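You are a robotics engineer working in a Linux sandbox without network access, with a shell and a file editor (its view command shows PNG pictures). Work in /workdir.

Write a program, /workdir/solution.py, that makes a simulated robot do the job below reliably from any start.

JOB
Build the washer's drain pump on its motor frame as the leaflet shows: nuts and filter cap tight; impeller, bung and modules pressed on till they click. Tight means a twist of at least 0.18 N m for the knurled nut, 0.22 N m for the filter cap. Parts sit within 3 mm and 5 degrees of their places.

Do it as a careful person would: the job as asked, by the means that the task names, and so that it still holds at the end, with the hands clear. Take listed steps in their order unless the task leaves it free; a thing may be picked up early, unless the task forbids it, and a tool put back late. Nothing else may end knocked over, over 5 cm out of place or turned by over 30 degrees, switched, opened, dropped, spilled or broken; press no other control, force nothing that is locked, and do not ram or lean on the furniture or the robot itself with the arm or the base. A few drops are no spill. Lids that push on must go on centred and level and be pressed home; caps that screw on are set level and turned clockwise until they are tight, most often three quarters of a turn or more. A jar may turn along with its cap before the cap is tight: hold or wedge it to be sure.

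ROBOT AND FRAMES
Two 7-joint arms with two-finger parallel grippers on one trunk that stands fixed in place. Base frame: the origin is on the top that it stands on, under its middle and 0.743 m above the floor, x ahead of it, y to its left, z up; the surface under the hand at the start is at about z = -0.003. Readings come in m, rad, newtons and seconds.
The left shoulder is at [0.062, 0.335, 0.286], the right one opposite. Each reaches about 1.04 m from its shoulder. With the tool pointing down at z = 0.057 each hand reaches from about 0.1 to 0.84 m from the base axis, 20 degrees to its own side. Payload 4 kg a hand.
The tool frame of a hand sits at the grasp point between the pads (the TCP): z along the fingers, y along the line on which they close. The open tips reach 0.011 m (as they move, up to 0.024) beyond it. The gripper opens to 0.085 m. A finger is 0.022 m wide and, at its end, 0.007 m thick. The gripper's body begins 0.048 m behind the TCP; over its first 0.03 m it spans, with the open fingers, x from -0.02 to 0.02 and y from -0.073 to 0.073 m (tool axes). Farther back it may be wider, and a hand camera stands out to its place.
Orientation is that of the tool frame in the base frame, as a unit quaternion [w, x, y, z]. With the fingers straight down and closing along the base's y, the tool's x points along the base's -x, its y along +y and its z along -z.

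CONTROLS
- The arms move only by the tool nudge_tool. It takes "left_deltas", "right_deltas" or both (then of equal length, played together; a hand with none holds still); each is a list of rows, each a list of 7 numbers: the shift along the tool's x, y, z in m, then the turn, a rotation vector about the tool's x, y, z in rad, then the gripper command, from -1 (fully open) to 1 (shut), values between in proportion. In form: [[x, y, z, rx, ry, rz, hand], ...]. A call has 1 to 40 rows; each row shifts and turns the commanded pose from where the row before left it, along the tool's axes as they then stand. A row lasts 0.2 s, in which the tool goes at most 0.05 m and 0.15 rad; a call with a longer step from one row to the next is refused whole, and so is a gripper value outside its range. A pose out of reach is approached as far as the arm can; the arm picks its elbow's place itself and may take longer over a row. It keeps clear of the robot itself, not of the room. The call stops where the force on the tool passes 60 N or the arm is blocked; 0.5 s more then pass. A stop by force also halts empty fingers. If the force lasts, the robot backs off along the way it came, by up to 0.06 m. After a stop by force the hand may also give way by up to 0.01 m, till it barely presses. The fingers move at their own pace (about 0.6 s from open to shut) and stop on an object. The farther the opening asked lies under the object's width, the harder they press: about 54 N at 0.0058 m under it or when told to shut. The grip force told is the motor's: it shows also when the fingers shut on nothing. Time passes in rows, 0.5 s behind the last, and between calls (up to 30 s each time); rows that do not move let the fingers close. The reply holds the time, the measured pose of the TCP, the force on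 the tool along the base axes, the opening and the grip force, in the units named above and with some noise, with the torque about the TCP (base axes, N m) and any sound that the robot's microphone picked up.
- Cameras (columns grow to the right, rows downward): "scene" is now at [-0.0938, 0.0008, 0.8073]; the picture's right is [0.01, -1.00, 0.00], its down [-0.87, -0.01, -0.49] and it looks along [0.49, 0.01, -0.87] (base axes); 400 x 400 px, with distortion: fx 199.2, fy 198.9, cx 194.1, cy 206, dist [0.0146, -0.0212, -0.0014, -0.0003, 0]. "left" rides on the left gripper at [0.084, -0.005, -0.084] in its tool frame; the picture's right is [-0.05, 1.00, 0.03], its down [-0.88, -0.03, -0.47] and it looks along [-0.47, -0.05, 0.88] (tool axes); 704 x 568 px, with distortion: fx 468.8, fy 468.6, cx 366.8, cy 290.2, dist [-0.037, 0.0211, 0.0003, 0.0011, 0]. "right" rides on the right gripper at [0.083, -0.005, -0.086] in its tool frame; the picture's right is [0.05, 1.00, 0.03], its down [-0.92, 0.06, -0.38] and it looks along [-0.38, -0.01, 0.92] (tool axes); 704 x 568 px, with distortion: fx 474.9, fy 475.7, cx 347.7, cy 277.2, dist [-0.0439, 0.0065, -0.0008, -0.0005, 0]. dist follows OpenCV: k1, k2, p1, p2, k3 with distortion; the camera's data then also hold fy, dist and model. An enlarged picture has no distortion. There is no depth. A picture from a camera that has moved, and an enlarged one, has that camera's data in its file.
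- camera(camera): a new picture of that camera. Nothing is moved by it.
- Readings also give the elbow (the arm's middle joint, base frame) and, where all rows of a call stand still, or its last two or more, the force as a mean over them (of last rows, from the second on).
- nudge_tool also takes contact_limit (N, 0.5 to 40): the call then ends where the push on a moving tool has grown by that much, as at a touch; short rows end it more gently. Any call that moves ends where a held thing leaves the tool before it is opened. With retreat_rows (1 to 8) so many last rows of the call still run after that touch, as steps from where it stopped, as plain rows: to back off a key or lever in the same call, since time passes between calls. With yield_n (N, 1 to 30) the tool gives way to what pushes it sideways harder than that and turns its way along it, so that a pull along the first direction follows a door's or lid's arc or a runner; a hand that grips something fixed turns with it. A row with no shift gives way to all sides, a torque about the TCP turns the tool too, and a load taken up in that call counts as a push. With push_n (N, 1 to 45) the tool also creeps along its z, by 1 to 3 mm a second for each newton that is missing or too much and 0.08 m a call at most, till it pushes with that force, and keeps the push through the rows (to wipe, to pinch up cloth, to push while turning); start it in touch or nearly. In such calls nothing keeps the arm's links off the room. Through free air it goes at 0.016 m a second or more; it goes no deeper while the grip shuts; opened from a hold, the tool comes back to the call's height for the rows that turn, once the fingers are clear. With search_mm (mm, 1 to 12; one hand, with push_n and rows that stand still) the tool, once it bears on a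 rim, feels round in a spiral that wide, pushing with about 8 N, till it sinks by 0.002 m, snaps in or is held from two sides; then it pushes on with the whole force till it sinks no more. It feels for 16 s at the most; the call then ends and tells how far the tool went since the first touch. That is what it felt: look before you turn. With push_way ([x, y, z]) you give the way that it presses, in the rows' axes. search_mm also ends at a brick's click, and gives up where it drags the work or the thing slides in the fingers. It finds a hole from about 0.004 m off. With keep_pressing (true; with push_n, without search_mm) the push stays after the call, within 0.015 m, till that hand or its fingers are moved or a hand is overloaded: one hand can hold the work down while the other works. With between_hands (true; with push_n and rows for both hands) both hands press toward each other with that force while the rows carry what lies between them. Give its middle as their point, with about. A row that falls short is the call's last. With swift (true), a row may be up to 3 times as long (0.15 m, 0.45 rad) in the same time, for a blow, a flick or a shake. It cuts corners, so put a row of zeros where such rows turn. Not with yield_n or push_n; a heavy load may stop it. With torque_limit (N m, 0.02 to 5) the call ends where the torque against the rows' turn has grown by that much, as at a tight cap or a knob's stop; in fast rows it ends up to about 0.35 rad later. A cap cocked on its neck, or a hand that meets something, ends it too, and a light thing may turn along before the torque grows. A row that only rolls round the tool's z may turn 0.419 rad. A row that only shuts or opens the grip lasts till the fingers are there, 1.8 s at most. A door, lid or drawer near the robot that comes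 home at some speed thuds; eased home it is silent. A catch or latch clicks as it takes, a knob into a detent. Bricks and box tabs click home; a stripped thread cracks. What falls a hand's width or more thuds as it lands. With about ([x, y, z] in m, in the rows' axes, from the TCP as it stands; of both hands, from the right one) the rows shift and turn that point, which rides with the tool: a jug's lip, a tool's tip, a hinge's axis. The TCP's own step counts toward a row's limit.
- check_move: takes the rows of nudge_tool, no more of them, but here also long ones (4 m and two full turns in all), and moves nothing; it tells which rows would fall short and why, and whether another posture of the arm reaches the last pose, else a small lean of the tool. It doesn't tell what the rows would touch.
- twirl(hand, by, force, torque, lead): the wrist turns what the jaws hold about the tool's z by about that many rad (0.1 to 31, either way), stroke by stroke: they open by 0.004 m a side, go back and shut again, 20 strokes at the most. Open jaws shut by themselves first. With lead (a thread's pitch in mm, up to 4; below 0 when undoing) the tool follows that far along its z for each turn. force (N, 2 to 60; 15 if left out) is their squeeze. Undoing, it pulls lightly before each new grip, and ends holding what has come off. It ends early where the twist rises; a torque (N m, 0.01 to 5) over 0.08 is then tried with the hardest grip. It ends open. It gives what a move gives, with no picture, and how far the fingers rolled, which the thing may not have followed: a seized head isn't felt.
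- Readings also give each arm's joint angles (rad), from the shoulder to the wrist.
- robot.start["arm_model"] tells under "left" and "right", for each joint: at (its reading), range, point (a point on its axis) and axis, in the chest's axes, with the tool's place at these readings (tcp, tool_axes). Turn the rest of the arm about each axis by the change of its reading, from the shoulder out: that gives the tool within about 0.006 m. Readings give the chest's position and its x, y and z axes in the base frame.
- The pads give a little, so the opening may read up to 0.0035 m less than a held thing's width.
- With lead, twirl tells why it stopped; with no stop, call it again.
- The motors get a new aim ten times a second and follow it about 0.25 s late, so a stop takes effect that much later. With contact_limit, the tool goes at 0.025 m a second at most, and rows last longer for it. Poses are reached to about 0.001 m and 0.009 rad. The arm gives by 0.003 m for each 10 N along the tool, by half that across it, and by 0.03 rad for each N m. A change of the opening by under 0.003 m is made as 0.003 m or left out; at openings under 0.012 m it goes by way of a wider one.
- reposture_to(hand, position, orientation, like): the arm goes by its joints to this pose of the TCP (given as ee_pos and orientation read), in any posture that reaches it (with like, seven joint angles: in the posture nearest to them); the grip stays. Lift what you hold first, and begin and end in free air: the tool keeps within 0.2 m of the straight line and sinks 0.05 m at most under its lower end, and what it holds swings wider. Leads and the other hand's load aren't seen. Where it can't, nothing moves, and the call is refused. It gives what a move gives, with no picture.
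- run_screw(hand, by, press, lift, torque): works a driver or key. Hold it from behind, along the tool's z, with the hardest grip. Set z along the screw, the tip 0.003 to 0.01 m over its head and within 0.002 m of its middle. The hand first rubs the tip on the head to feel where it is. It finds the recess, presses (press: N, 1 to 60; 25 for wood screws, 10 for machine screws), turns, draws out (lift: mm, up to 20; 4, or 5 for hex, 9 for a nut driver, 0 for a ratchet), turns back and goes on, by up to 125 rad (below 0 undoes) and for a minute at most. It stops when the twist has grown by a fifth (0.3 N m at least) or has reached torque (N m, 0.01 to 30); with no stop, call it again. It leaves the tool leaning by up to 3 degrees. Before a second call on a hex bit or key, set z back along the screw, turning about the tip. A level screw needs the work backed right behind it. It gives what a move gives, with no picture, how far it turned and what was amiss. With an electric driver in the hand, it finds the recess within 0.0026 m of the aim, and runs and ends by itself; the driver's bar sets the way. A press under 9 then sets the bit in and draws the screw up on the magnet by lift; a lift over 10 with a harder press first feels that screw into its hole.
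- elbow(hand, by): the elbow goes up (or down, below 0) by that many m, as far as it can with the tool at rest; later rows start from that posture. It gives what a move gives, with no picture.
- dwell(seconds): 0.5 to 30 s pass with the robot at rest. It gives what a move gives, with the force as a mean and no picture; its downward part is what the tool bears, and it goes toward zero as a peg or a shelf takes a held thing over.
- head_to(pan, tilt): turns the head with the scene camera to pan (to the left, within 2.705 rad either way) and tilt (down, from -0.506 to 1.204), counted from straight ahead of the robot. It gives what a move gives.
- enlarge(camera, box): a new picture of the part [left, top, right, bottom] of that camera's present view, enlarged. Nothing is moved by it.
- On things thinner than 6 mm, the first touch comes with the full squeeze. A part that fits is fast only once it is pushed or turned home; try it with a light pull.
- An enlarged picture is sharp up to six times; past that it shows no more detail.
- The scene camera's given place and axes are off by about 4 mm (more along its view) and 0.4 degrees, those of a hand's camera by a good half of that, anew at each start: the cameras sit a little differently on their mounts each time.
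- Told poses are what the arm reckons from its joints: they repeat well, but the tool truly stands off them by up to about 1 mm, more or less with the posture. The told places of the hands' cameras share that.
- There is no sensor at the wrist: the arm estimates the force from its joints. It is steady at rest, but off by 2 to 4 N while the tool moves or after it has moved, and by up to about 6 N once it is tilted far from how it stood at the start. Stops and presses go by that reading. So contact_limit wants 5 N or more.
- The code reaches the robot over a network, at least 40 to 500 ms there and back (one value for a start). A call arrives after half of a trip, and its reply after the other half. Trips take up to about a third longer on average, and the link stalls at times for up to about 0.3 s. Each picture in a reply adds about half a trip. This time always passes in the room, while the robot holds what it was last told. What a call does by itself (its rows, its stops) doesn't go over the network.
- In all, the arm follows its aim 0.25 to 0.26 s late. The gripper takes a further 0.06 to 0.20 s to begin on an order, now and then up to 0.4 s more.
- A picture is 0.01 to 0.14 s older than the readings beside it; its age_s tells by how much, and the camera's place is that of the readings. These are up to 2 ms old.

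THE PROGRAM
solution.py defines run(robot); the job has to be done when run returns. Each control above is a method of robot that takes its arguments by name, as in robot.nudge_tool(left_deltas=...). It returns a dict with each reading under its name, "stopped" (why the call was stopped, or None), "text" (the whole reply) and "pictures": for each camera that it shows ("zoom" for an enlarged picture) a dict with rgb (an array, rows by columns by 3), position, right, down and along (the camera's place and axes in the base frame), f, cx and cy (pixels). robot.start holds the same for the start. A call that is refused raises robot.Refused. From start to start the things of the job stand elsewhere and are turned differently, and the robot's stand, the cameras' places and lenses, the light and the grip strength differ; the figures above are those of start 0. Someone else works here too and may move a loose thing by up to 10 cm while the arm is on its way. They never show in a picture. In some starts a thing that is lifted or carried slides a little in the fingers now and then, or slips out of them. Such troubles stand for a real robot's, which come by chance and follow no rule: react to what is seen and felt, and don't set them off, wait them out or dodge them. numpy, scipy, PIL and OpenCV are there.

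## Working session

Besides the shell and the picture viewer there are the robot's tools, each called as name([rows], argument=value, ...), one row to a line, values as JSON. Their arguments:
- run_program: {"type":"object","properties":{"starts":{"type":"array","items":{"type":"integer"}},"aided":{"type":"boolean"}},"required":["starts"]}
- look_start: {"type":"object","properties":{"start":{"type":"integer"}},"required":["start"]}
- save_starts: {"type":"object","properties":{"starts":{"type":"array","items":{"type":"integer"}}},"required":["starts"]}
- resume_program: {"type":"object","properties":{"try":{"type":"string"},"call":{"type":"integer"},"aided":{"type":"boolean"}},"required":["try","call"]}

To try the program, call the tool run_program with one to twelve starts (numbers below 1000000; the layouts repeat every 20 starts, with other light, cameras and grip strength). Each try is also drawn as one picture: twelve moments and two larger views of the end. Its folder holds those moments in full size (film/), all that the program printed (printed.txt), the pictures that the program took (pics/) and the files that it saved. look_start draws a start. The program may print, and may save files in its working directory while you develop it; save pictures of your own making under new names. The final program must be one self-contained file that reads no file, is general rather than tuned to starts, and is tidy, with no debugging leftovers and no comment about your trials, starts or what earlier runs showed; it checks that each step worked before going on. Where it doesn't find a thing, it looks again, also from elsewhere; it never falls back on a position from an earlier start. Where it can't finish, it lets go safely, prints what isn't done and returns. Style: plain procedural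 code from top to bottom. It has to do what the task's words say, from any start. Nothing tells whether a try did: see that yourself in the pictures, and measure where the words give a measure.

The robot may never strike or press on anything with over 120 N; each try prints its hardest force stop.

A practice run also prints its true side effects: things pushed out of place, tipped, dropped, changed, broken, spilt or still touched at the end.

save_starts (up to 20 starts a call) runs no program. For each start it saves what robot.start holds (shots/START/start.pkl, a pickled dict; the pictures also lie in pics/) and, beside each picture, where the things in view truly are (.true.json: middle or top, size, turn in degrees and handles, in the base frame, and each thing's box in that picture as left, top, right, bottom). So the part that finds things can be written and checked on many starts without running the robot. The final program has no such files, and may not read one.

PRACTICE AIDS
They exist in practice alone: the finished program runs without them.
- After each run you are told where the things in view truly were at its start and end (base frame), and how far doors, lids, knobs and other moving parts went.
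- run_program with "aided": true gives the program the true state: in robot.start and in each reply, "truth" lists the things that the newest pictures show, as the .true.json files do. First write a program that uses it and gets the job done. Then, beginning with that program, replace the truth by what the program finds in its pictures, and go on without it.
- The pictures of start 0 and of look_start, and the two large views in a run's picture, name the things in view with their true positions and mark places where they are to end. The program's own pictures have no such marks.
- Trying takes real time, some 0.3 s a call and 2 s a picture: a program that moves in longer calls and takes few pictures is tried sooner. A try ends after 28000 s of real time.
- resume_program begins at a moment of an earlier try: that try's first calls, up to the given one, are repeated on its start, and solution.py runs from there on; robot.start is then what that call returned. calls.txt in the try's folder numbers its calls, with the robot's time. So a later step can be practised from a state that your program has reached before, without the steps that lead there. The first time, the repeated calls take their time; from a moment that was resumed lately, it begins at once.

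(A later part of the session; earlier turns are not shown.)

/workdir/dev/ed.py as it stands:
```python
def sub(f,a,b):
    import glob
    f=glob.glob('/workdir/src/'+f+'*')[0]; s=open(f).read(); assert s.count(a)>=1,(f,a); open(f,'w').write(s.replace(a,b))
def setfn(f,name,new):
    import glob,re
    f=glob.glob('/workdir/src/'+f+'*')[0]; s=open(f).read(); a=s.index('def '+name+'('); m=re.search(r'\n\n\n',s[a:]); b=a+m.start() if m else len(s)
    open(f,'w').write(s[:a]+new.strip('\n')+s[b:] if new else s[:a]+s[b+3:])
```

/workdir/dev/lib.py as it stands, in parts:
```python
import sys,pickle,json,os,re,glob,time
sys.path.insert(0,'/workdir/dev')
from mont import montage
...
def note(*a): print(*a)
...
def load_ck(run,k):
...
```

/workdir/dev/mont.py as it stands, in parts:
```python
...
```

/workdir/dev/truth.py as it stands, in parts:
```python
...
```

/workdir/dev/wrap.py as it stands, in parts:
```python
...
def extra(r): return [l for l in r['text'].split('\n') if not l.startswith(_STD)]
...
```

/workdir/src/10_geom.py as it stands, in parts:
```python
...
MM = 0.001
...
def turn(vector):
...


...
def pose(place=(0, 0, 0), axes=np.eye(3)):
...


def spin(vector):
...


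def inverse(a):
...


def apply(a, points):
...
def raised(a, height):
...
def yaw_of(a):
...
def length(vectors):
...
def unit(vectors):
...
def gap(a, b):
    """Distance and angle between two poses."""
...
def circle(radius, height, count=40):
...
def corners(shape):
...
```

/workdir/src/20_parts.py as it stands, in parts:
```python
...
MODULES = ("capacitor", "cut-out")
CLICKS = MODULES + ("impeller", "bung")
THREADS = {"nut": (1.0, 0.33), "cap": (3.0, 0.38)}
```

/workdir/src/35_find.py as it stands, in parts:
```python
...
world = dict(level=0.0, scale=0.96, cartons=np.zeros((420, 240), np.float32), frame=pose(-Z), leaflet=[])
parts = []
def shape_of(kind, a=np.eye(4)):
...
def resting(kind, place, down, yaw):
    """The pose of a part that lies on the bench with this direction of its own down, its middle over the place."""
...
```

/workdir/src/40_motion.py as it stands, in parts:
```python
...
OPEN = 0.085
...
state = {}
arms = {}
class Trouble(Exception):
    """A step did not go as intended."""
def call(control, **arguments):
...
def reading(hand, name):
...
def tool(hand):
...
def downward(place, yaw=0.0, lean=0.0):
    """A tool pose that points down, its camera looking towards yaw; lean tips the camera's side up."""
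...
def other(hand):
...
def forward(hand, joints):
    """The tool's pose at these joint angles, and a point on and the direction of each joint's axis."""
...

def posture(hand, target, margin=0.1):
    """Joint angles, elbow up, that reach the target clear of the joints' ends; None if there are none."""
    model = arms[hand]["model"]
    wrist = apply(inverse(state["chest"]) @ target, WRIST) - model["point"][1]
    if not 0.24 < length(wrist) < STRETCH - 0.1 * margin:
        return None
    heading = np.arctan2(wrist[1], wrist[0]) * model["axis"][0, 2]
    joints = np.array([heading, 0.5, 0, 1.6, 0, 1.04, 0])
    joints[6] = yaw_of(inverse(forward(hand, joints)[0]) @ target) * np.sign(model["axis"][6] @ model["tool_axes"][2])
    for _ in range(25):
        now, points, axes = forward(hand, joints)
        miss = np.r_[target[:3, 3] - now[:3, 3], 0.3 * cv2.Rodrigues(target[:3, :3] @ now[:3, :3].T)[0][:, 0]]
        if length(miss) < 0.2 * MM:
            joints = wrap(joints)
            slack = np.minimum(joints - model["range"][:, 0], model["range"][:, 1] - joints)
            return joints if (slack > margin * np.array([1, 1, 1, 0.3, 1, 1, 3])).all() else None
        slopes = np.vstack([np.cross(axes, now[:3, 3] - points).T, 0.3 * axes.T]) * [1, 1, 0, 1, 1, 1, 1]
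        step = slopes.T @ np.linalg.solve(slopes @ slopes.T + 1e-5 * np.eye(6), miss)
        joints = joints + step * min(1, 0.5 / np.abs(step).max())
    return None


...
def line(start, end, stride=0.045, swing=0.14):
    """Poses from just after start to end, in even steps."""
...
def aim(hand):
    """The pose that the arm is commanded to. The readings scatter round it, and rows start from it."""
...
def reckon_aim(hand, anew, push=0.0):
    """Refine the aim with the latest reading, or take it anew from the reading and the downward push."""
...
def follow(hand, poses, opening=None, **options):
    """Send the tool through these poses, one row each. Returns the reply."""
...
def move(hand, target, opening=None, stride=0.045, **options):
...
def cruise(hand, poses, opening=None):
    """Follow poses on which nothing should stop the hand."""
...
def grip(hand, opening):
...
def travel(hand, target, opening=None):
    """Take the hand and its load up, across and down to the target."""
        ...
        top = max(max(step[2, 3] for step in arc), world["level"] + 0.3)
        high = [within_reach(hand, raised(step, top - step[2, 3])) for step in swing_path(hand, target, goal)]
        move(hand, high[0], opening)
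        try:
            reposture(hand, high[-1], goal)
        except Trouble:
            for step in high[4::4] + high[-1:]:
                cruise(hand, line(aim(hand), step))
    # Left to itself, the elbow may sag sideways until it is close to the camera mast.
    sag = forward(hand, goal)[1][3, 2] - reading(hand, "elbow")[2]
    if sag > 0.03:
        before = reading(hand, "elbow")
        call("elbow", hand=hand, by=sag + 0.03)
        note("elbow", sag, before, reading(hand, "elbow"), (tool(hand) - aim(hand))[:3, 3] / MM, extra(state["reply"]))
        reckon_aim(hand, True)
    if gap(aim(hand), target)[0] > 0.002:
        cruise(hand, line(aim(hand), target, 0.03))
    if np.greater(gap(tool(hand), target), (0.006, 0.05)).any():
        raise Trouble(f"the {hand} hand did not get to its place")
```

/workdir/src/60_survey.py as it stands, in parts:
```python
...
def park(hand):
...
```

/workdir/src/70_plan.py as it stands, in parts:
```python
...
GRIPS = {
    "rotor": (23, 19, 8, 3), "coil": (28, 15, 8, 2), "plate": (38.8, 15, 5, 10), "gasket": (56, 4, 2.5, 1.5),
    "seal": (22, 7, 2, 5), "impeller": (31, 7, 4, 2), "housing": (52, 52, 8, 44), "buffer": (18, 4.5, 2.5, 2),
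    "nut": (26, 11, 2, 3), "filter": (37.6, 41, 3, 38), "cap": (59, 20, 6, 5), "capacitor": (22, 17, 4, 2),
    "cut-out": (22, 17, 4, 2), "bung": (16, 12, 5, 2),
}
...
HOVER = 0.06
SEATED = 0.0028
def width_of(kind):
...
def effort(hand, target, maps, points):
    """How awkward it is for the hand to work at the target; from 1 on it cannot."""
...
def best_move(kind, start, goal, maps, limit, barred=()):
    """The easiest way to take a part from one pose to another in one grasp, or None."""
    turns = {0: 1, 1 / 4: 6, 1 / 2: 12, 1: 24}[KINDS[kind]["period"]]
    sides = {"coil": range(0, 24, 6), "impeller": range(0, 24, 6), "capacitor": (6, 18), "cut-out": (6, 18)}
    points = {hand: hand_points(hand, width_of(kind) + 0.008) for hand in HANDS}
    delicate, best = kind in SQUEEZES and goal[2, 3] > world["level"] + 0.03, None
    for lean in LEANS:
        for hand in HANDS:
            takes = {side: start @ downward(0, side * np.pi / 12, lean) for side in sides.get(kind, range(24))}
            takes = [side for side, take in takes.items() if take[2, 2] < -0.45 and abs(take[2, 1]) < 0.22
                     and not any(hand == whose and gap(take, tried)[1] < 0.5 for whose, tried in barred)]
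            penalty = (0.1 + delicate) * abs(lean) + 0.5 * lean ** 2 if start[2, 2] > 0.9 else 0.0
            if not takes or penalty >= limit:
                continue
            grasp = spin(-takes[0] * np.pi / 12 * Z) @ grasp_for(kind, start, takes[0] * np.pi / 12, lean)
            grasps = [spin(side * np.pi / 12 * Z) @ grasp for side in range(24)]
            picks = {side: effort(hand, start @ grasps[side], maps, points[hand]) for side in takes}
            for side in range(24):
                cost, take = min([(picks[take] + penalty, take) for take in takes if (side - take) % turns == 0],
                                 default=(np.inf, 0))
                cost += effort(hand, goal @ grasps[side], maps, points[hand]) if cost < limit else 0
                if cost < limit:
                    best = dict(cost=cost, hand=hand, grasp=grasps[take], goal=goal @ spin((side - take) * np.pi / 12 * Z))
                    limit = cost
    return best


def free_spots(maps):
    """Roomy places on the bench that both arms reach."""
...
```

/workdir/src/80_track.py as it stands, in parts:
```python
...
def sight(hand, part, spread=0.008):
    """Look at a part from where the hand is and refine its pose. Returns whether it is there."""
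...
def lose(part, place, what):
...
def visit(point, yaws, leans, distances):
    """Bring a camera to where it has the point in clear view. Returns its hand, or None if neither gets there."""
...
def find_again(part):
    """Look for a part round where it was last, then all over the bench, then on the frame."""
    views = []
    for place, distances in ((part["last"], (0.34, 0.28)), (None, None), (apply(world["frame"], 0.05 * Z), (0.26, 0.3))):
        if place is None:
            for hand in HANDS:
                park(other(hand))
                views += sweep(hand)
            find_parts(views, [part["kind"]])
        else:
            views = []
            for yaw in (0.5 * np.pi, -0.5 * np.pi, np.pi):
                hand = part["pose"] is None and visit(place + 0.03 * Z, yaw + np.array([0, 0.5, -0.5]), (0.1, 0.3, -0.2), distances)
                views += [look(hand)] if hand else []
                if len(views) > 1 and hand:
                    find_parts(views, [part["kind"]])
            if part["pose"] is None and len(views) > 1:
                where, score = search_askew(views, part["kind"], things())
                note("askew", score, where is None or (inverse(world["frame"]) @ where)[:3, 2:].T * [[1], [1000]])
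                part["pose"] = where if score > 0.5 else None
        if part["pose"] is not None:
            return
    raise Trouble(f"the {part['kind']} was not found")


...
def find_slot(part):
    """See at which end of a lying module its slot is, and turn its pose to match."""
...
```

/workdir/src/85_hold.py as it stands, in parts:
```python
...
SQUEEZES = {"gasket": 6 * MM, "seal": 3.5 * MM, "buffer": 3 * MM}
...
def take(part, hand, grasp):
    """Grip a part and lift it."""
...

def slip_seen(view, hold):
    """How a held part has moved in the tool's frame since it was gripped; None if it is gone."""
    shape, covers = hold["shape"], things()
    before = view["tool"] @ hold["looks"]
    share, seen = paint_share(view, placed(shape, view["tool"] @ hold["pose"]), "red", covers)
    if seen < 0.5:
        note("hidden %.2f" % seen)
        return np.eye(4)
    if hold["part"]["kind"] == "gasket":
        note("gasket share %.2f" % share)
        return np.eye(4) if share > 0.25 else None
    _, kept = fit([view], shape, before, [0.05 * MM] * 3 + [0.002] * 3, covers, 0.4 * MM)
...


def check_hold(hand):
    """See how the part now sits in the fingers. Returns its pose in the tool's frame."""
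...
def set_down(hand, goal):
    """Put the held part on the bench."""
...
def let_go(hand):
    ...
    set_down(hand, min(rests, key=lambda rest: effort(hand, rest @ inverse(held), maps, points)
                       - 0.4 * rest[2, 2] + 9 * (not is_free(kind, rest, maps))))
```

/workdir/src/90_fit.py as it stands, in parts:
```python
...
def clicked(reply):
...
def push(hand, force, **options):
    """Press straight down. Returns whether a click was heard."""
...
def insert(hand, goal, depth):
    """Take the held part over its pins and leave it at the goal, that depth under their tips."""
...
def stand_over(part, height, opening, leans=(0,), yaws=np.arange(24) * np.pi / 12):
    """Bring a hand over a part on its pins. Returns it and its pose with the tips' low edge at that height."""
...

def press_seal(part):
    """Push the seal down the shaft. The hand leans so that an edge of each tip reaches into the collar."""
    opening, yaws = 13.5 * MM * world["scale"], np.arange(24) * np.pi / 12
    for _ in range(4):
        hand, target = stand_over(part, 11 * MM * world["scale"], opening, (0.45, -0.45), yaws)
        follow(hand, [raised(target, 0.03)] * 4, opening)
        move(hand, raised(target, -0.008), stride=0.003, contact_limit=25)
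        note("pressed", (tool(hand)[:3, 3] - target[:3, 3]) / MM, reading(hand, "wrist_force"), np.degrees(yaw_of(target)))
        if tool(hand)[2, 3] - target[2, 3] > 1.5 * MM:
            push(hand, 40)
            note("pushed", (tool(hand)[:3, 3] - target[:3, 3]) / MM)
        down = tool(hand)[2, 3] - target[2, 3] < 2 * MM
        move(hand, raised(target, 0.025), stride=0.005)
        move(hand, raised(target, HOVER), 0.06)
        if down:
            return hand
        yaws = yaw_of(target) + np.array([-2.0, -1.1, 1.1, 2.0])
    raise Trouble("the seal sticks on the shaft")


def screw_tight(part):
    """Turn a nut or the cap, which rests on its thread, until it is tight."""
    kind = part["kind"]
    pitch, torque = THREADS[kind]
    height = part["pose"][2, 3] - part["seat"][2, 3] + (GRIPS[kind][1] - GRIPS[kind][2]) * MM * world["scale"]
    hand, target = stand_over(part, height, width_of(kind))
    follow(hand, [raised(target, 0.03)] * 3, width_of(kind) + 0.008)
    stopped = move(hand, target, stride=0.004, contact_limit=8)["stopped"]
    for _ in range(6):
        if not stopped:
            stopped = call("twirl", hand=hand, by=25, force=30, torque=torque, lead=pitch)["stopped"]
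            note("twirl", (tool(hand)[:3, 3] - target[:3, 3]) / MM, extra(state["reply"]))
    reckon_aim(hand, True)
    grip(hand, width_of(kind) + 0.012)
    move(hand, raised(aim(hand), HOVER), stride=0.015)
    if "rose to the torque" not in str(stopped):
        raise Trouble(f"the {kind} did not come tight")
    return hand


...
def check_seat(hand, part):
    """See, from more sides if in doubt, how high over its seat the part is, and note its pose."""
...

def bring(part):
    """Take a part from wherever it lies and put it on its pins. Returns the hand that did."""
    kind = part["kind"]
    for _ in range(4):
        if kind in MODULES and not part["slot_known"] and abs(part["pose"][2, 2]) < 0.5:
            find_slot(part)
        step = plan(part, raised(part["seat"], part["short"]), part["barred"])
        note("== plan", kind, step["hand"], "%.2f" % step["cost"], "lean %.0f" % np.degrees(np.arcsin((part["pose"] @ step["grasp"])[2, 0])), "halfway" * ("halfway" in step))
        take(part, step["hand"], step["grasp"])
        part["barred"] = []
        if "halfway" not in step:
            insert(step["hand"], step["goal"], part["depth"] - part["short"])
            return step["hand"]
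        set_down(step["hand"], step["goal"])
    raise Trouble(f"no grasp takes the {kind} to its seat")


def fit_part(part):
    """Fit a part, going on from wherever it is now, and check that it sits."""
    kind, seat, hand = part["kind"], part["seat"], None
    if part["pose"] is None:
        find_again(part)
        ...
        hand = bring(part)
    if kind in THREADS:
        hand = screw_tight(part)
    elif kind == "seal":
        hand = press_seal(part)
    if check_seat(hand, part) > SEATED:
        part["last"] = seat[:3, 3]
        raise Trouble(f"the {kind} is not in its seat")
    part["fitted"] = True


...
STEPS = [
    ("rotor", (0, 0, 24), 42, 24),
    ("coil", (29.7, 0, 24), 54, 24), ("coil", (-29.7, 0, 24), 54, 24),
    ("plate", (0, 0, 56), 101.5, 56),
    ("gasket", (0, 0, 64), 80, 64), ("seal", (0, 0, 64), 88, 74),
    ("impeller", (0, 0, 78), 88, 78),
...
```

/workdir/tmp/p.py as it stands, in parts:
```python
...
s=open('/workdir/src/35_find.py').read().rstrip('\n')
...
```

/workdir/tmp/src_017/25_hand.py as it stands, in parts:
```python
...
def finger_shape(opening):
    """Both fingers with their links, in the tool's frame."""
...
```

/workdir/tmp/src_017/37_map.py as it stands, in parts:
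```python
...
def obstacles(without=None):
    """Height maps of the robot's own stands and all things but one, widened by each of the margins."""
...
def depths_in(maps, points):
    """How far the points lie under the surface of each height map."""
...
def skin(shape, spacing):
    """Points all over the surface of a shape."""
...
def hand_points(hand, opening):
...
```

View /workdir/tmp/a.png

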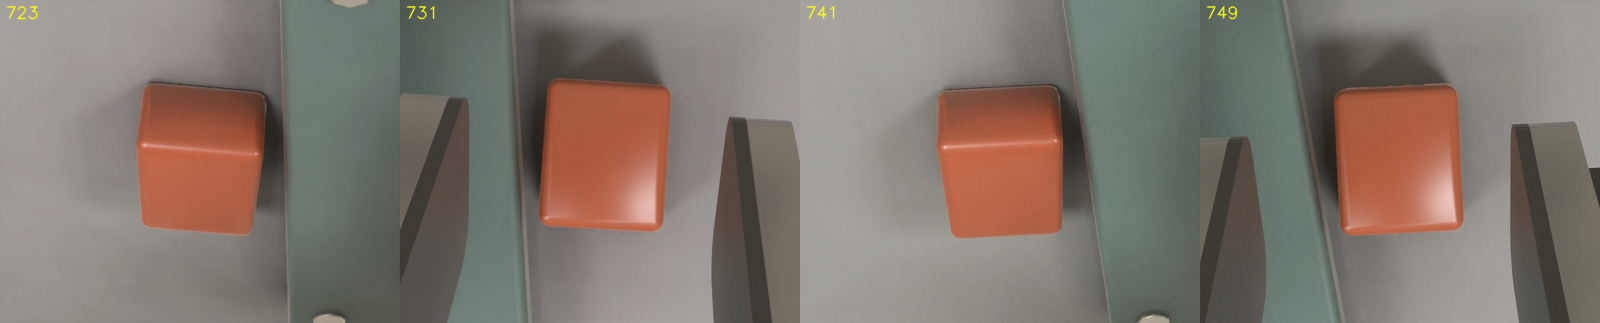

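```bash
cd /workdir && cat > tmp/ed1.py <<'E'
import sys; sys.path.insert(0,'/workdir/dev')
from ed import *
# mast
sub('40','''            return joints if (slack > margin * np.array([1, 1, 1, 0.3, 1, 1, 3])).all() else None''',
'''            clear = off_mast(np.linspace(points[3], points[5], 8)).min() > 0.15 + 0.2 * margin
            return joints if clear and (slack > margin * np.array([1, 1, 1, 0.3, 1, 1, 3])).all() else None''')
sub('40','''def posture(hand, target, margin=0.1):
    """Joint angles, elbow up, that reach the target clear of the joints' ends; None if there are none."""''','''def off_mast(points):
    """Distances from the head's mast, which leans back between the arms."""
    return length(np.cross(points - 0.11 * Z, unit(Z - 0.25 * X)))


def posture(hand, target, margin=0.1):
    """Joint angles, elbow up, that reach the target clear of the mast and the joints' ends; None if there are none."""''')
sub('40','''    # Left to itself, the elbow may sag sideways until it is close to the camera mast.
    sag = forward(hand, goal)[1][3, 2] - reading(hand, "elbow")[2]
    if sag > 0.03:
        before = reading(hand, "elbow")
        call("elbow", hand=hand, by=sag + 0.03)
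        note("elbow", sag, before, reading(hand, "elbow"), (tool(hand) - aim(hand))[:3, 3] / MM, extra(state["reply"]))
''','''    # Left to itself, the elbow may sag sideways until it is close to the mast.
    if abs(reading(hand, "joint angles")[2]) > 0.2 and off_mast(reading(hand, "elbow")) < 0.2:
        before = reading(hand, "elbow")
        call("elbow", hand=hand, by=0.2)
        note("elbow", before, reading(hand, "elbow"), forward(hand, goal)[1][3], (tool(hand) - aim(hand))[:3, 3] / MM)
''')
sub('70','''    delicate, best = kind in SQUEEZES and goal[2, 3] > world["level"] + 0.03, None
''','''    delicate = {"gasket": 6, "seal": 1, "buffer": 1}.get(kind, 0) * (kind == "gasket" or goal[2, 3] > world["level"] + 0.03)
    best = None
''')
setfn('70','is_free','''
def is_free(kind, rest, heights):
    return depths_in(heights, apply(raised(rest, MM), skin(shape_of(kind), 0.006))).max() < 0
''')
setfn('70','plan','''
def shove_poses(hand, kind, start, way, yaw, lean):
    """The pose of the shut fingers, just over the bench, behind a part or within the gasket."""
    target = downward((0, 0, 0), yaw, lean)
    tips, outline = apply(target, skin(finger_shape(0), 4 * MM)), corners(shape_of(kind, start))
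    tips = tips[tips[:, 2] < tips[:, 2].min() + np.ptp(outline[:, 2])]
    place = outline.mean(0) - tips.mean(0)
    if kind != "gasket":
        place += ((outline @ way).min() - ((tips + place) @ way).max() - 0.003) * way
    return pose([*place[:2], world["level"] + 2 * MM - tips[:, 2].min()]) @ target


def best_shove(kind, start, seat, maps, limit):
    """The easiest way to slide a part along the bench to where it can be gripped, or None."""
    points, best = {hand: hand_points(hand, 0) for hand in HANDS}, None
    headings = yaw_of(start) + np.arange(16) * np.pi / 8
    for distance in (0.04, 0.07, 0.1, 0.13):
        for heading in headings:
            way = turn(heading * Z) @ X
            shift = pose(distance * way)
            if 2 * distance > limit or not all(is_free(kind, step, maps[0]) for step in line(start, shift @ start, 0.01)):
                continue
            options = [(hand, shove_poses(hand, kind, start, way, heading + side * np.pi / 2, lean))
                       for hand in HANDS for side in range(4) for lean in (0, 0.25, -0.25, 0.5, -0.5)]
            costs = [max(effort(hand, end, maps, points[hand]) for end in (target, shift @ target)) for hand, target in options]
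            cost, (hand, target) = min(costs) + 2 * distance, options[np.argmin(costs)]
            after = best_move(kind, shift @ start, seat if start[2, 2] > 0.9 else shift @ start, maps, limit - cost)
            if after:
                limit = cost + after["cost"]
                best = dict(cost=limit, hand=hand, shove=(target, shift @ target), goal=shift @ start)
    return best


def plan(part, seat):
    """A move that takes the part to its seat, or else to a place on the bench from which it gets there."""
    kind, start, maps = part["kind"], part["pose"], obstacles(part)
    best = best_move(kind, start, seat, maps, 4.0, part["barred"])
    limit = best["cost"] - 0.35 if best else 4.0
    down = -start[2, :3] if abs(start[2, 2]) < 0.5 else Y
    downs = [-Z] if start[2, 2] > 0.5 else [-Z, unit(down * [1, 1, 0])]
    for spot in free_spots(maps) if limit > 0 and kind != "gasket" else []:
        for rest in [resting(kind, spot, down, yaw) for down in downs for yaw in np.arange(6) * np.pi / 3]:
            first = is_free(kind, rest, maps[3]) and best_move(kind, start, rest, maps, limit, part["barred"])
            second = first and best_move(kind, rest, seat, maps, limit - first["cost"])
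            if second:
                best, limit = dict(first, halfway=True), first["cost"] + second["cost"] - 0.05
    if (best is None or best["cost"] > 1) and corners(shape_of(kind, start))[:, 2].min() < world["level"] + 0.003:
        best = best_shove(kind, start, seat, maps, min(best["cost"] if best else 9, 1.2)) or best
    if best is None:
        part["barred"] = []
        raise Trouble(f"neither hand gets at the {kind}")
    return best
''')
sub('70','def shove_poses(hand, kind,','def shove_pose(kind,'); sub('70','shove_poses(hand, kind,','shove_pose(kind,')
sub('85','is_free(kind, rest, maps))','is_free(kind, rest, maps[3]))')
sub('85','''def slip_seen(view, hold):''','''def shove(part, hand, start, end):
    """Slide a part along the bench with the shut fingers and see where it comes to lie."""
    park(other(hand))
    travel(hand, raised(start, HOVER), OPEN)
    expected = part["pose"]
    if not sight(hand, part):
        lose(part, expected[:3, 3], "is not where it was")
    shift = pose((part["pose"] - expected)[:3, 3])
    follow(hand, [raised(shift @ start, HOVER - 0.005)] * 4, 0)
    stopped = (move(hand, shift @ start, stride=0.005, contact_limit=8)["stopped"]
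               or move(hand, shift @ end, stride=0.005, contact_limit=10)["stopped"])
    note("shoved", stopped, (tool(hand) - end)[:3, 3] / MM)
    part.update(pose=None, last=(expected + tool(hand) - start)[:3, 3], slot_known=False)
    move(hand, pose(0.005 * unit((start - end)[:3, 3])) @ aim(hand))
    move(hand, raised(aim(hand), HOVER), stride=0.01)
    find_again(part)


def slip_seen(view, hold):''')
sub('80','''            views = []
            for yaw in (0.5''','''            views, place = [], place + depths_in(obstacles()[3], place[None])[0] * Z
            for yaw in (0.5''')
sub('80','''(apply(world["frame"], 0.05 * Z), (0.26, 0.3))''','''(world["frame"][:3, 3], (0.22, 0.26))''')
sub('80','''visit(place + 0.03 * Z,''','''visit(place + 0.01 * Z,''')
sub('80','''(part["last"], (0.34, 0.28))''','''(part["last"], (0.34, 0.28, 0.22))''')
setfn('90','bring','''
def bring(part):
    """Take a part from wherever it lies and put it on its pins. Returns the hand that did."""
    kind = part["kind"]
    for _ in range(5):
        if kind in MODULES and not part["slot_known"] and abs(part["pose"][2, 2]) < 0.5:
            find_slot(part)
        step = plan(part, raised(part["seat"], part["short"]))
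        if "shove" in step:
            note("== plan shove", kind, step["hand"], "%.2f" % step["cost"], (step["goal"] - part["pose"])[:2, 3], step["shove"][0][:3, 2])
            shove(part, step["hand"], *step["shove"])
            continue
        note("== plan", kind, step["hand"], "%.2f" % step["cost"], "lean %.0f" % np.degrees(np.arcsin((part["pose"] @ step["grasp"])[2, 0])), "halfway" * ("halfway" in step))
        take(part, step["hand"], step["grasp"])
        part["barred"] = []
        if "halfway" not in step:
            insert(step["hand"], step["goal"], part["depth"] - part["short"])
            return step["hand"]
        set_down(step["hand"], step["goal"])
    raise Trouble(f"no grasp takes the {kind} to its seat")
''')
setfn('90','lower','''
def circles(target, radius, high, low, turns):
    """Poses that wind round the target from one height over it to another, and end in the middle."""
    offsets = np.tile(circle(radius, 0, 9), (turns, 1)) + np.linspace(high, low, 9 * turns)[:, None] * Z
    return [pose(offset) @ target for offset in offsets] + [raised(target, low)] * 2


def lower_ring(hand, target, depth):
    """Work a rubber ring down in small circles, as it catches on every edge. Returns whether it is home."""
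    kind = arms[hand]["hold"]["part"]["kind"]
    seat = target @ arms[hand]["hold"]["pose"]
    if kind == "gasket":
        # On the collar's rim the grip eases, so that the ring gets round.
        move(hand, raised(target, depth - 0.003))
        grip(hand, width_of(kind) - 2.5 * MM)
        cruise(hand, circles(target, 2.5 * MM, depth - 0.004, 0, 4))
        return True
    cruise(hand, circles(target, MM, depth, depth - 0.006, 3))
    note("tip", (tool(hand)[:3, 3] - target[:3, 3] - depth * Z) / MM, reading(hand, "wrist_force"))
    if (tool(hand) @ check_hold(hand))[2, 2] < np.cos(0.13):
        return False
    cruise(hand, circles(target, MM, depth - 0.006, -MM, 4))
    note("lowered", (tool(hand)[:3, 3] - target[:3, 3]) / MM, reading(hand, "wrist_force"))
    # The seal grips the shaft by now and would take the rotor along if it were drawn back.
    return kind == "seal" or gap(tool(hand) @ check_hold(hand), seat)[0] < 0.003


def lower(hand, target, depth):
    """Lower the held part by that depth onto its pins, feeling for them if need be. Returns whether it is home."""
    kind = arms[hand]["hold"]["part"]["kind"]
    seat = target @ arms[hand]["hold"]["pose"]
    slack = depth - 2 * MM if kind in CLICKS else 2.5 * MM if kind in THREADS else 1.8 * MM
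    move(hand, raised(target, depth + 0.008))
    move(hand, raised(target, depth + 0.003))
    if kind in SQUEEZES:
        return lower_ring(hand, target, depth)
    home = clicked(move(hand, raised(target, -0.003), stride=0.003, contact_limit=8))
    note("lowered", (tool(hand)[:3, 3] - target[:3, 3]) / MM, reading(hand, "wrist_force"), state["reply"]["stopped"] is not None, state["reply"].get("heard"))
    if tool(hand)[2, 3] - target[2, 3] > min(slack, 0.007):
        home = push(hand, 12, search_mm=3)
        note("searched", (tool(hand)[:3, 3] - target[:3, 3]) / MM)
    miss = inverse(seat) @ tool(hand) @ check_hold(hand)
    if miss[2, 3] > slack or length(miss[:2, 3]) > 0.005:
        return False
    return home or kind not in CLICKS or any(push(hand, force) for force in (18, 32, 45))
''')
setfn('90','press_seal','''
def press_seal(part):
    """Work the seal down the shaft, leaning so that an edge of each tip reaches into the collar.
    Returns the hand and whether it got down."""
    opening, yaws = 13.5 * MM * world["scale"], np.arange(24) * np.pi / 12
    for force in (18, 25, 35):
        hand, target = stand_over(part, 11 * MM * world["scale"], opening, (0.45, -0.45), yaws)
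        follow(hand, [raised(target, 0.03)] * 4, opening)
        move(hand, raised(target, -0.003), stride=0.003, contact_limit=8)
        note("touched", (tool(hand)[:3, 3] - target[:3, 3]) / MM, reading(hand, "wrist_force"), np.degrees(yaw_of(target)))
        follow(hand, circles(aim(hand), 1.8 * MM, 0, 0, 4), push_n=force, push_way=(-target[2, :3]).tolist())
        miss = (tool(hand) - target)[:3, 3]
        note("pressed", miss / MM, reading(hand, "wrist_force"), state["reply"]["stopped"])
        move(hand, raised(tool(hand), 0.025 - miss[2]), stride=0.005)
        move(hand, raised(target, HOVER), 0.06)
        if miss[2] < 1.5 * MM:
            return hand, length(miss) < 0.005
        yaws = yaw_of(target) + np.array([-2.0, -1.1, 1.1, 2.0])
    return hand, False
''')
setfn('90','screw_tight','''
def screw_tight(part):
    """Turn down a nut or the cap that rests on its thread. Returns the hand and whether it came tight."""
    kind = part["kind"]
    pitch, torque = THREADS[kind]
    hand, target = stand_over(part, (GRIPS[kind][1] - GRIPS[kind][2]) * MM * world["scale"], width_of(kind))
    follow(hand, [raised(target, 0.03)] * 3, width_of(kind) + 0.008)
    for _ in range(8):
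        move(hand, target, stride=0.004, contact_limit=8)
        stopped = call("twirl", hand=hand, by=13, force=30, torque=torque, lead=pitch)["stopped"]
        note("twirl", (tool(hand)[:3, 3] - target[:3, 3]) / MM, extra(state["reply"]))
        reckon_aim(hand, True)
        target = target @ spin(yaw_of(inverse(target) @ tool(hand)) * Z)
        if stopped:
            break
    grip(hand, width_of(kind) + 0.012)
    move(hand, raised(aim(hand), HOVER), stride=0.015)
    return hand, "rose to the torque" in str(stopped)
''')
sub('90','''    if kind in THREADS:
        hand = screw_tight(part)
    elif kind == "seal":
        hand = press_seal(part)
    if check_seat(hand, part) > SEATED:''','''    hand, firm = screw_tight(part) if kind in THREADS else press_seal(part) if kind == "seal" else (hand, True)
    if check_seat(hand, part) > SEATED or not firm:''')
sub('90','is not in its seat','is not firmly in its seat')
E
python tmp/ed1.py; cat > dev/t17.py <<'E'
exec(open('dev/lib.py').read())
def one(run_,k):
    load_ck(run_,k); p=parts[k]; kind,place,entry,left=STEPS[k]; size=world['scale']*MM
    if p['pose'] is None: return
    t=time.time()
    try: s=plan(p,raised(world['frame']@pose(size*np.array(place)),size*(left-place[2])))
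    except Trouble as e: print(run_,e); return
    print(run_,kind,s['hand'],'%.2f'%s['cost'],'halfway' in s,((s['goal']-p['pose'])[:2,3],s['shove'][0][:3,2],s['shove'][0][:3,3]-p['pose'][:3,3]) if 'shove' in s else '','%.0fs'%(time.time()-t))
for a in sys.argv[1:]:
    r,k=a.split(':'); one(r,int(k))
E
python dev/t17.py 024_start41:4 024_start51:4 017_start2:4 017_start4:4 024_start49:15 024_start49:14 024_start51:14 024_start51:15 024_start40:14 024_start40:15 024_start41:14; grep -h 'CHECKPOINT [45]' runs/024_start{41,46,51}/notes.txt
```

```text
024_start41 gasket right 0.21 False (array([-0.016, -0.036]), array([ 0.102,  0.226, -0.969]), array([-0.001, -0.002,  0.028])) 10s
024_start51 gasket right 0.37 False (array([ 0.002, -0.1  ]), array([-0.008,  0.479, -0.878]), array([ 0.   , -0.005,  0.029])) 10s
017_start2 gasket right 0.22 False (array([0.04 , 0.001]), array([-0.479, -0.007, -0.878]), array([0.005, 0.   , 0.029])) 5s
017_start4 gasket right 0.98 False  0s
024_start49 cut-out right 0.26 False (array([ 0.098, -0.02 ]), array([ 0.095,  0.47 , -0.878]), array([-0.042,  0.002,  0.022])) 7s
024_start49 capacitor right 0.58 False  6s
024_start51 capacitor left 0.01 True  4s
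024_start51 cut-out right 0.25 False  0s
024_start40 capacitor right 0.00 True  5s
024_start40 cut-out right 0.00 True  5s
024_start41 capacitor left 0.25 False  0s
[205 293s] CHECKPOINT 4
[376 549s] CHECKPOINT 5
[197 301s] CHECKPOINT 4
[228 345s] CHECKPOINT 5
[195 356s] CHECKPOINT 4
[358 648s] CHECKPOINT 5
```

```bash
cd /workdir && python - <<'E'
import sys; sys.path.insert(0,'/workdir/dev')
from ed import *
sub('70','''best["cost"] > 1) and''','''best["cost"] > 0.75) and''')
sub('70','''min(best["cost"] if best else 9, 1.2))''','''min(best["cost"] - 0.3 if best else 9, 1.2))''')
E
python dev/t17.py 017_start4:4; ./mk 11 024_start41/ck04.pkl
```

```text
017_start4 gasket right 0.21 False (array([ 0.028, -0.029]), array([-0.33 ,  0.348, -0.878]), array([ 0.003, -0.003,  0.029])) 7s
```

resume_program(try="024_start41", call=205)

```text
start 41: the program ran to its end; ended at 960 s after 277 calls; force stops 0; side effects: none; picture: runs/025_start41/film.png
truly, at the start (base frame, m): magnet rotor middle [0.215, -0.096, 0.022], turned -88.0 degrees; copper coil middle [0.717, -0.303, 0.005], turned 85.0 degrees; copper coil middle [0.409, 0.209, 0.005], turned 84.0 degrees; bearing plate middle [0.426, 0.344, 0.014], turned -88.0 degrees; shaft seal middle [0.302, 0.122, -0.003], turned -171.0 degrees; housing gasket middle [0.267, 0.35, -0.005]; pump housing middle [0.553, -0.228, 0.021], turned -91.0 degrees; rubber buffer middle [0.339, -0.111, -0.004], turned -176.0 degrees; rubber buffer middle [0.386, 0.038, -0.004], turned -23.0 degrees; lint filter middle [0.458, -0.358, 0.013], turned 115.0 degrees; impeller middle [0.483, 0.159, -0.001], turned 136.0 degrees; knurled nut middle [0.473, -0.294, -0.001], turned -116.0 degrees; knurled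 nut middle [0.239, -0.174, -0.001], turned -133.0 degrees; filter cap middle [0.37, -0.032, 0.012], turned 61.0 degrees; drain bung middle [0.309, 0.193, 0.001], turned -63.0 degrees; cut-out module middle [0.243, 0.167, -0.001], turned -96.0 degrees
truly, at the end (base frame, m): magnet rotor middle [0.505, 0.007, 0.045], turned -98.0 degrees; copper coil middle [0.504, 0.035, 0.028], turned -178.0 degrees; copper coil middle [0.506, -0.022, 0.028], turned -178.0 degrees; bearing plate middle [0.505, 0.006, 0.055], turned -88.0 degrees; shaft seal middle [0.505, 0.007, 0.057], turned 158.0 degrees; housing gasket middle [0.505, 0.007, 0.055]; pump housing middle [0.505, 0.007, 0.089], turned -88.0 degrees; rubber buffer middle [0.502, 0.068, 0.07], turned -163.0 degrees; rubber buffer middle [0.508, -0.055, 0.07], turned -18.0 degrees; lint filter middle [0.458, -0.358, 0.013], turned 115.0 degrees; impeller middle [0.505, 0.007, 0.072], turned -177.0 degrees; knurled nut middle [0.507, -0.055, 0.081], turned -105.0 degrees; knurled nut middle [0.239, -0.174, -0.001], turned -133.0 degrees; filter cap middle [0.37, -0.032, 0.012], turned 61.0 degrees; drain bung middle [0.309, 0.193, 0.001], turned -63.0 degrees; cut-out module middle [0.243, 0.167, -0.001], turned -96.0 degrees
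```

```bash
cd /workdir && ./res 025_start41 266 120 | grep -v -E 'frame|kept|sight'
```

```text
[205] == plan shove gasket right 0.21 [-0.02 -0.04] [0.1 0.23 -0.97]
[215] shoved None [2.14 0.18 0.6]
[226] found gasket [0.26 0.32 -0.01] 0.9952835944228015
[226] == plan gasket right 0.14 lean 0 
[239] gripped 47.3 of 52.6, 0 N, 0.92 [-0.47 0.12 0.49] [0.72 0.46 -0.19]
[241] gasket share 0.03
[243] !!!! TROUBLE the gasket slipped out of the fingers
[251] found gasket [0.26 0.34 -0.01] 0.9954344112566303
[251] == plan gasket right 0.14 lean 0 
[264] gripped 47.3 of 52.6, 0 N, 0.61 [1.23 -0.05 -1.63] [1.22 0.35 -0.1]
[266] gasket share 0.76
[271] gasket share 0.78
[277] end [0.97 -0.1 0.27]
[281] pic seat gasket 0.98 [-0.04 0.09 -0.38] 0.46
[281] == plan seal right 0.00 lean 0 
[289] gripped 20.0 of 20.7, 8 N, 0.96 [0.34 0.73 0.33] [0.26 1.15 0.06]
[300] tip [0.35 -0.23 -3.91] [-1.4 0.8 4.1]
[302] lowered [0.95 0.57 4.15] [-1.4 -0.5 8.]
[302] end [0.95 0.57 4.15]
[309] touched [0.8 0.42 12.93] [-0.4 0.5 0.9] -29.756095245273045
[310] pressed [1.7 1.12 12.43] [-1.5 -2.7 18.2] None
[317] touched [0.43 0.56 11.82] [-1.6 1.3 2.8] 35.662068992209434
[318] pressed [1.63 1.76 5.62] [-4.6 -2.9 24.4] None
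[325] touched [0.17 1.11 4.91] [-0.5 0.5 1.9] -29.5279830269367
[326] pressed [2.27 2.11 -0.29] [-5.4 -3.4 35.9] None
[330] pic seat seal 0.94 [0.07 0.09 -0.58] 0.64
[330] == plan impeller left 0.00 lean -0 
[340] gripped 29.2 of 29.1, 39 N, 0.91 [-0.22 -0.85 -0.45] [0.6 -0.08 -0.01]
[351] lowered [0.95 -0.35 1.44] [-1.7 1.4 7.6] False None
[353] push 18 {} [-4.9 3.1 19.1] ['heard: snap']
[353] end [1.15 -0.95 0.14]
[358] pic seat impeller 0.98 [0.03 -0.19 -0.48] 0.43
[358] == plan housing right 0.00 lean 0 
[367] gripped 48.9 of 48.9, 39 N, 0.66 [0.37 0.68 0.59] [-0.18 0.96 0.07]
[378] lowered [0.9 0.44 0.17] [-3.6 -1.1 7.7] False None
[379] end [0.9 0.44 0.17]
[384] pic seat housing 0.73 [0.04 0. -1.33] 0.38
[384] == plan buffer left 0.00 lean 0 
[394] gripped 15.9 of 16.9, 8 N, 0.97 [0.08 0.18 0.24] [0.15 0.39 -0.01]
[405] tip [-0.41 -0.03 -5.3] [0.3 0.7 0.4]
[407] lowered [-0.21 -0.03 -0.] [1.8 0.3 -0.6]
[408] end [-0.21 -0.03 -0.]
[412] pic seat buffer 0.91 [0.17 0.02 0.89] 0.44
[412] == plan buffer right 0.00 lean -0 
[423] gripped 15.9 of 16.9, 7 N, 0.96 [0.12 0.16 0.04] [0.27 0.14 0.04]
[434] tip [0.51 0.4 -4.78] [-1.9 -1.6 1.]
[436] lowered [0.51 -0.3 0.22] [-2.5 0.1 4.6]
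[437] slip 0.86 [-0.1 -0.03 -0.14] [-0.02 -1.1 -0.02]
[437] end [0.51 -0.3 0.22]
[442] pic seat buffer 0.94 [0.59 -0.36 0.12] 0.45
[442] == plan nut right 0.00 lean -0 
[451] gripped 24.3 of 24.4, 39 N, 0.91 [0.85 0. 0.31] [0.13 0.29 0.02]
[462] lowered [-0.44 -0.08 1.8] [0.2 0.1 2.3] True None
[463] end [-0.44 -0.08 1.8]
[472] twirl [-0.38 -0.48 -1.72] ['fingers rolled: 13.003', 'strokes: 6']
[474] twirl [-0.98 0.72 -1.02] ['fingers rolled: 13.003', 'strokes: 6']
[476] twirl [-0.58 0.32 -1.62] ['fingers rolled: 13.003', 'strokes: 6']
[478] twirl [0.12 -0.18 0.28] ['fingers rolled: 5.445', 'strokes: 5', 'stopped: the twist at the wrist rose to the torqu
[482] pic seat nut 0.99 [-0.02 -0.11 0.58] 0.44
ok
```

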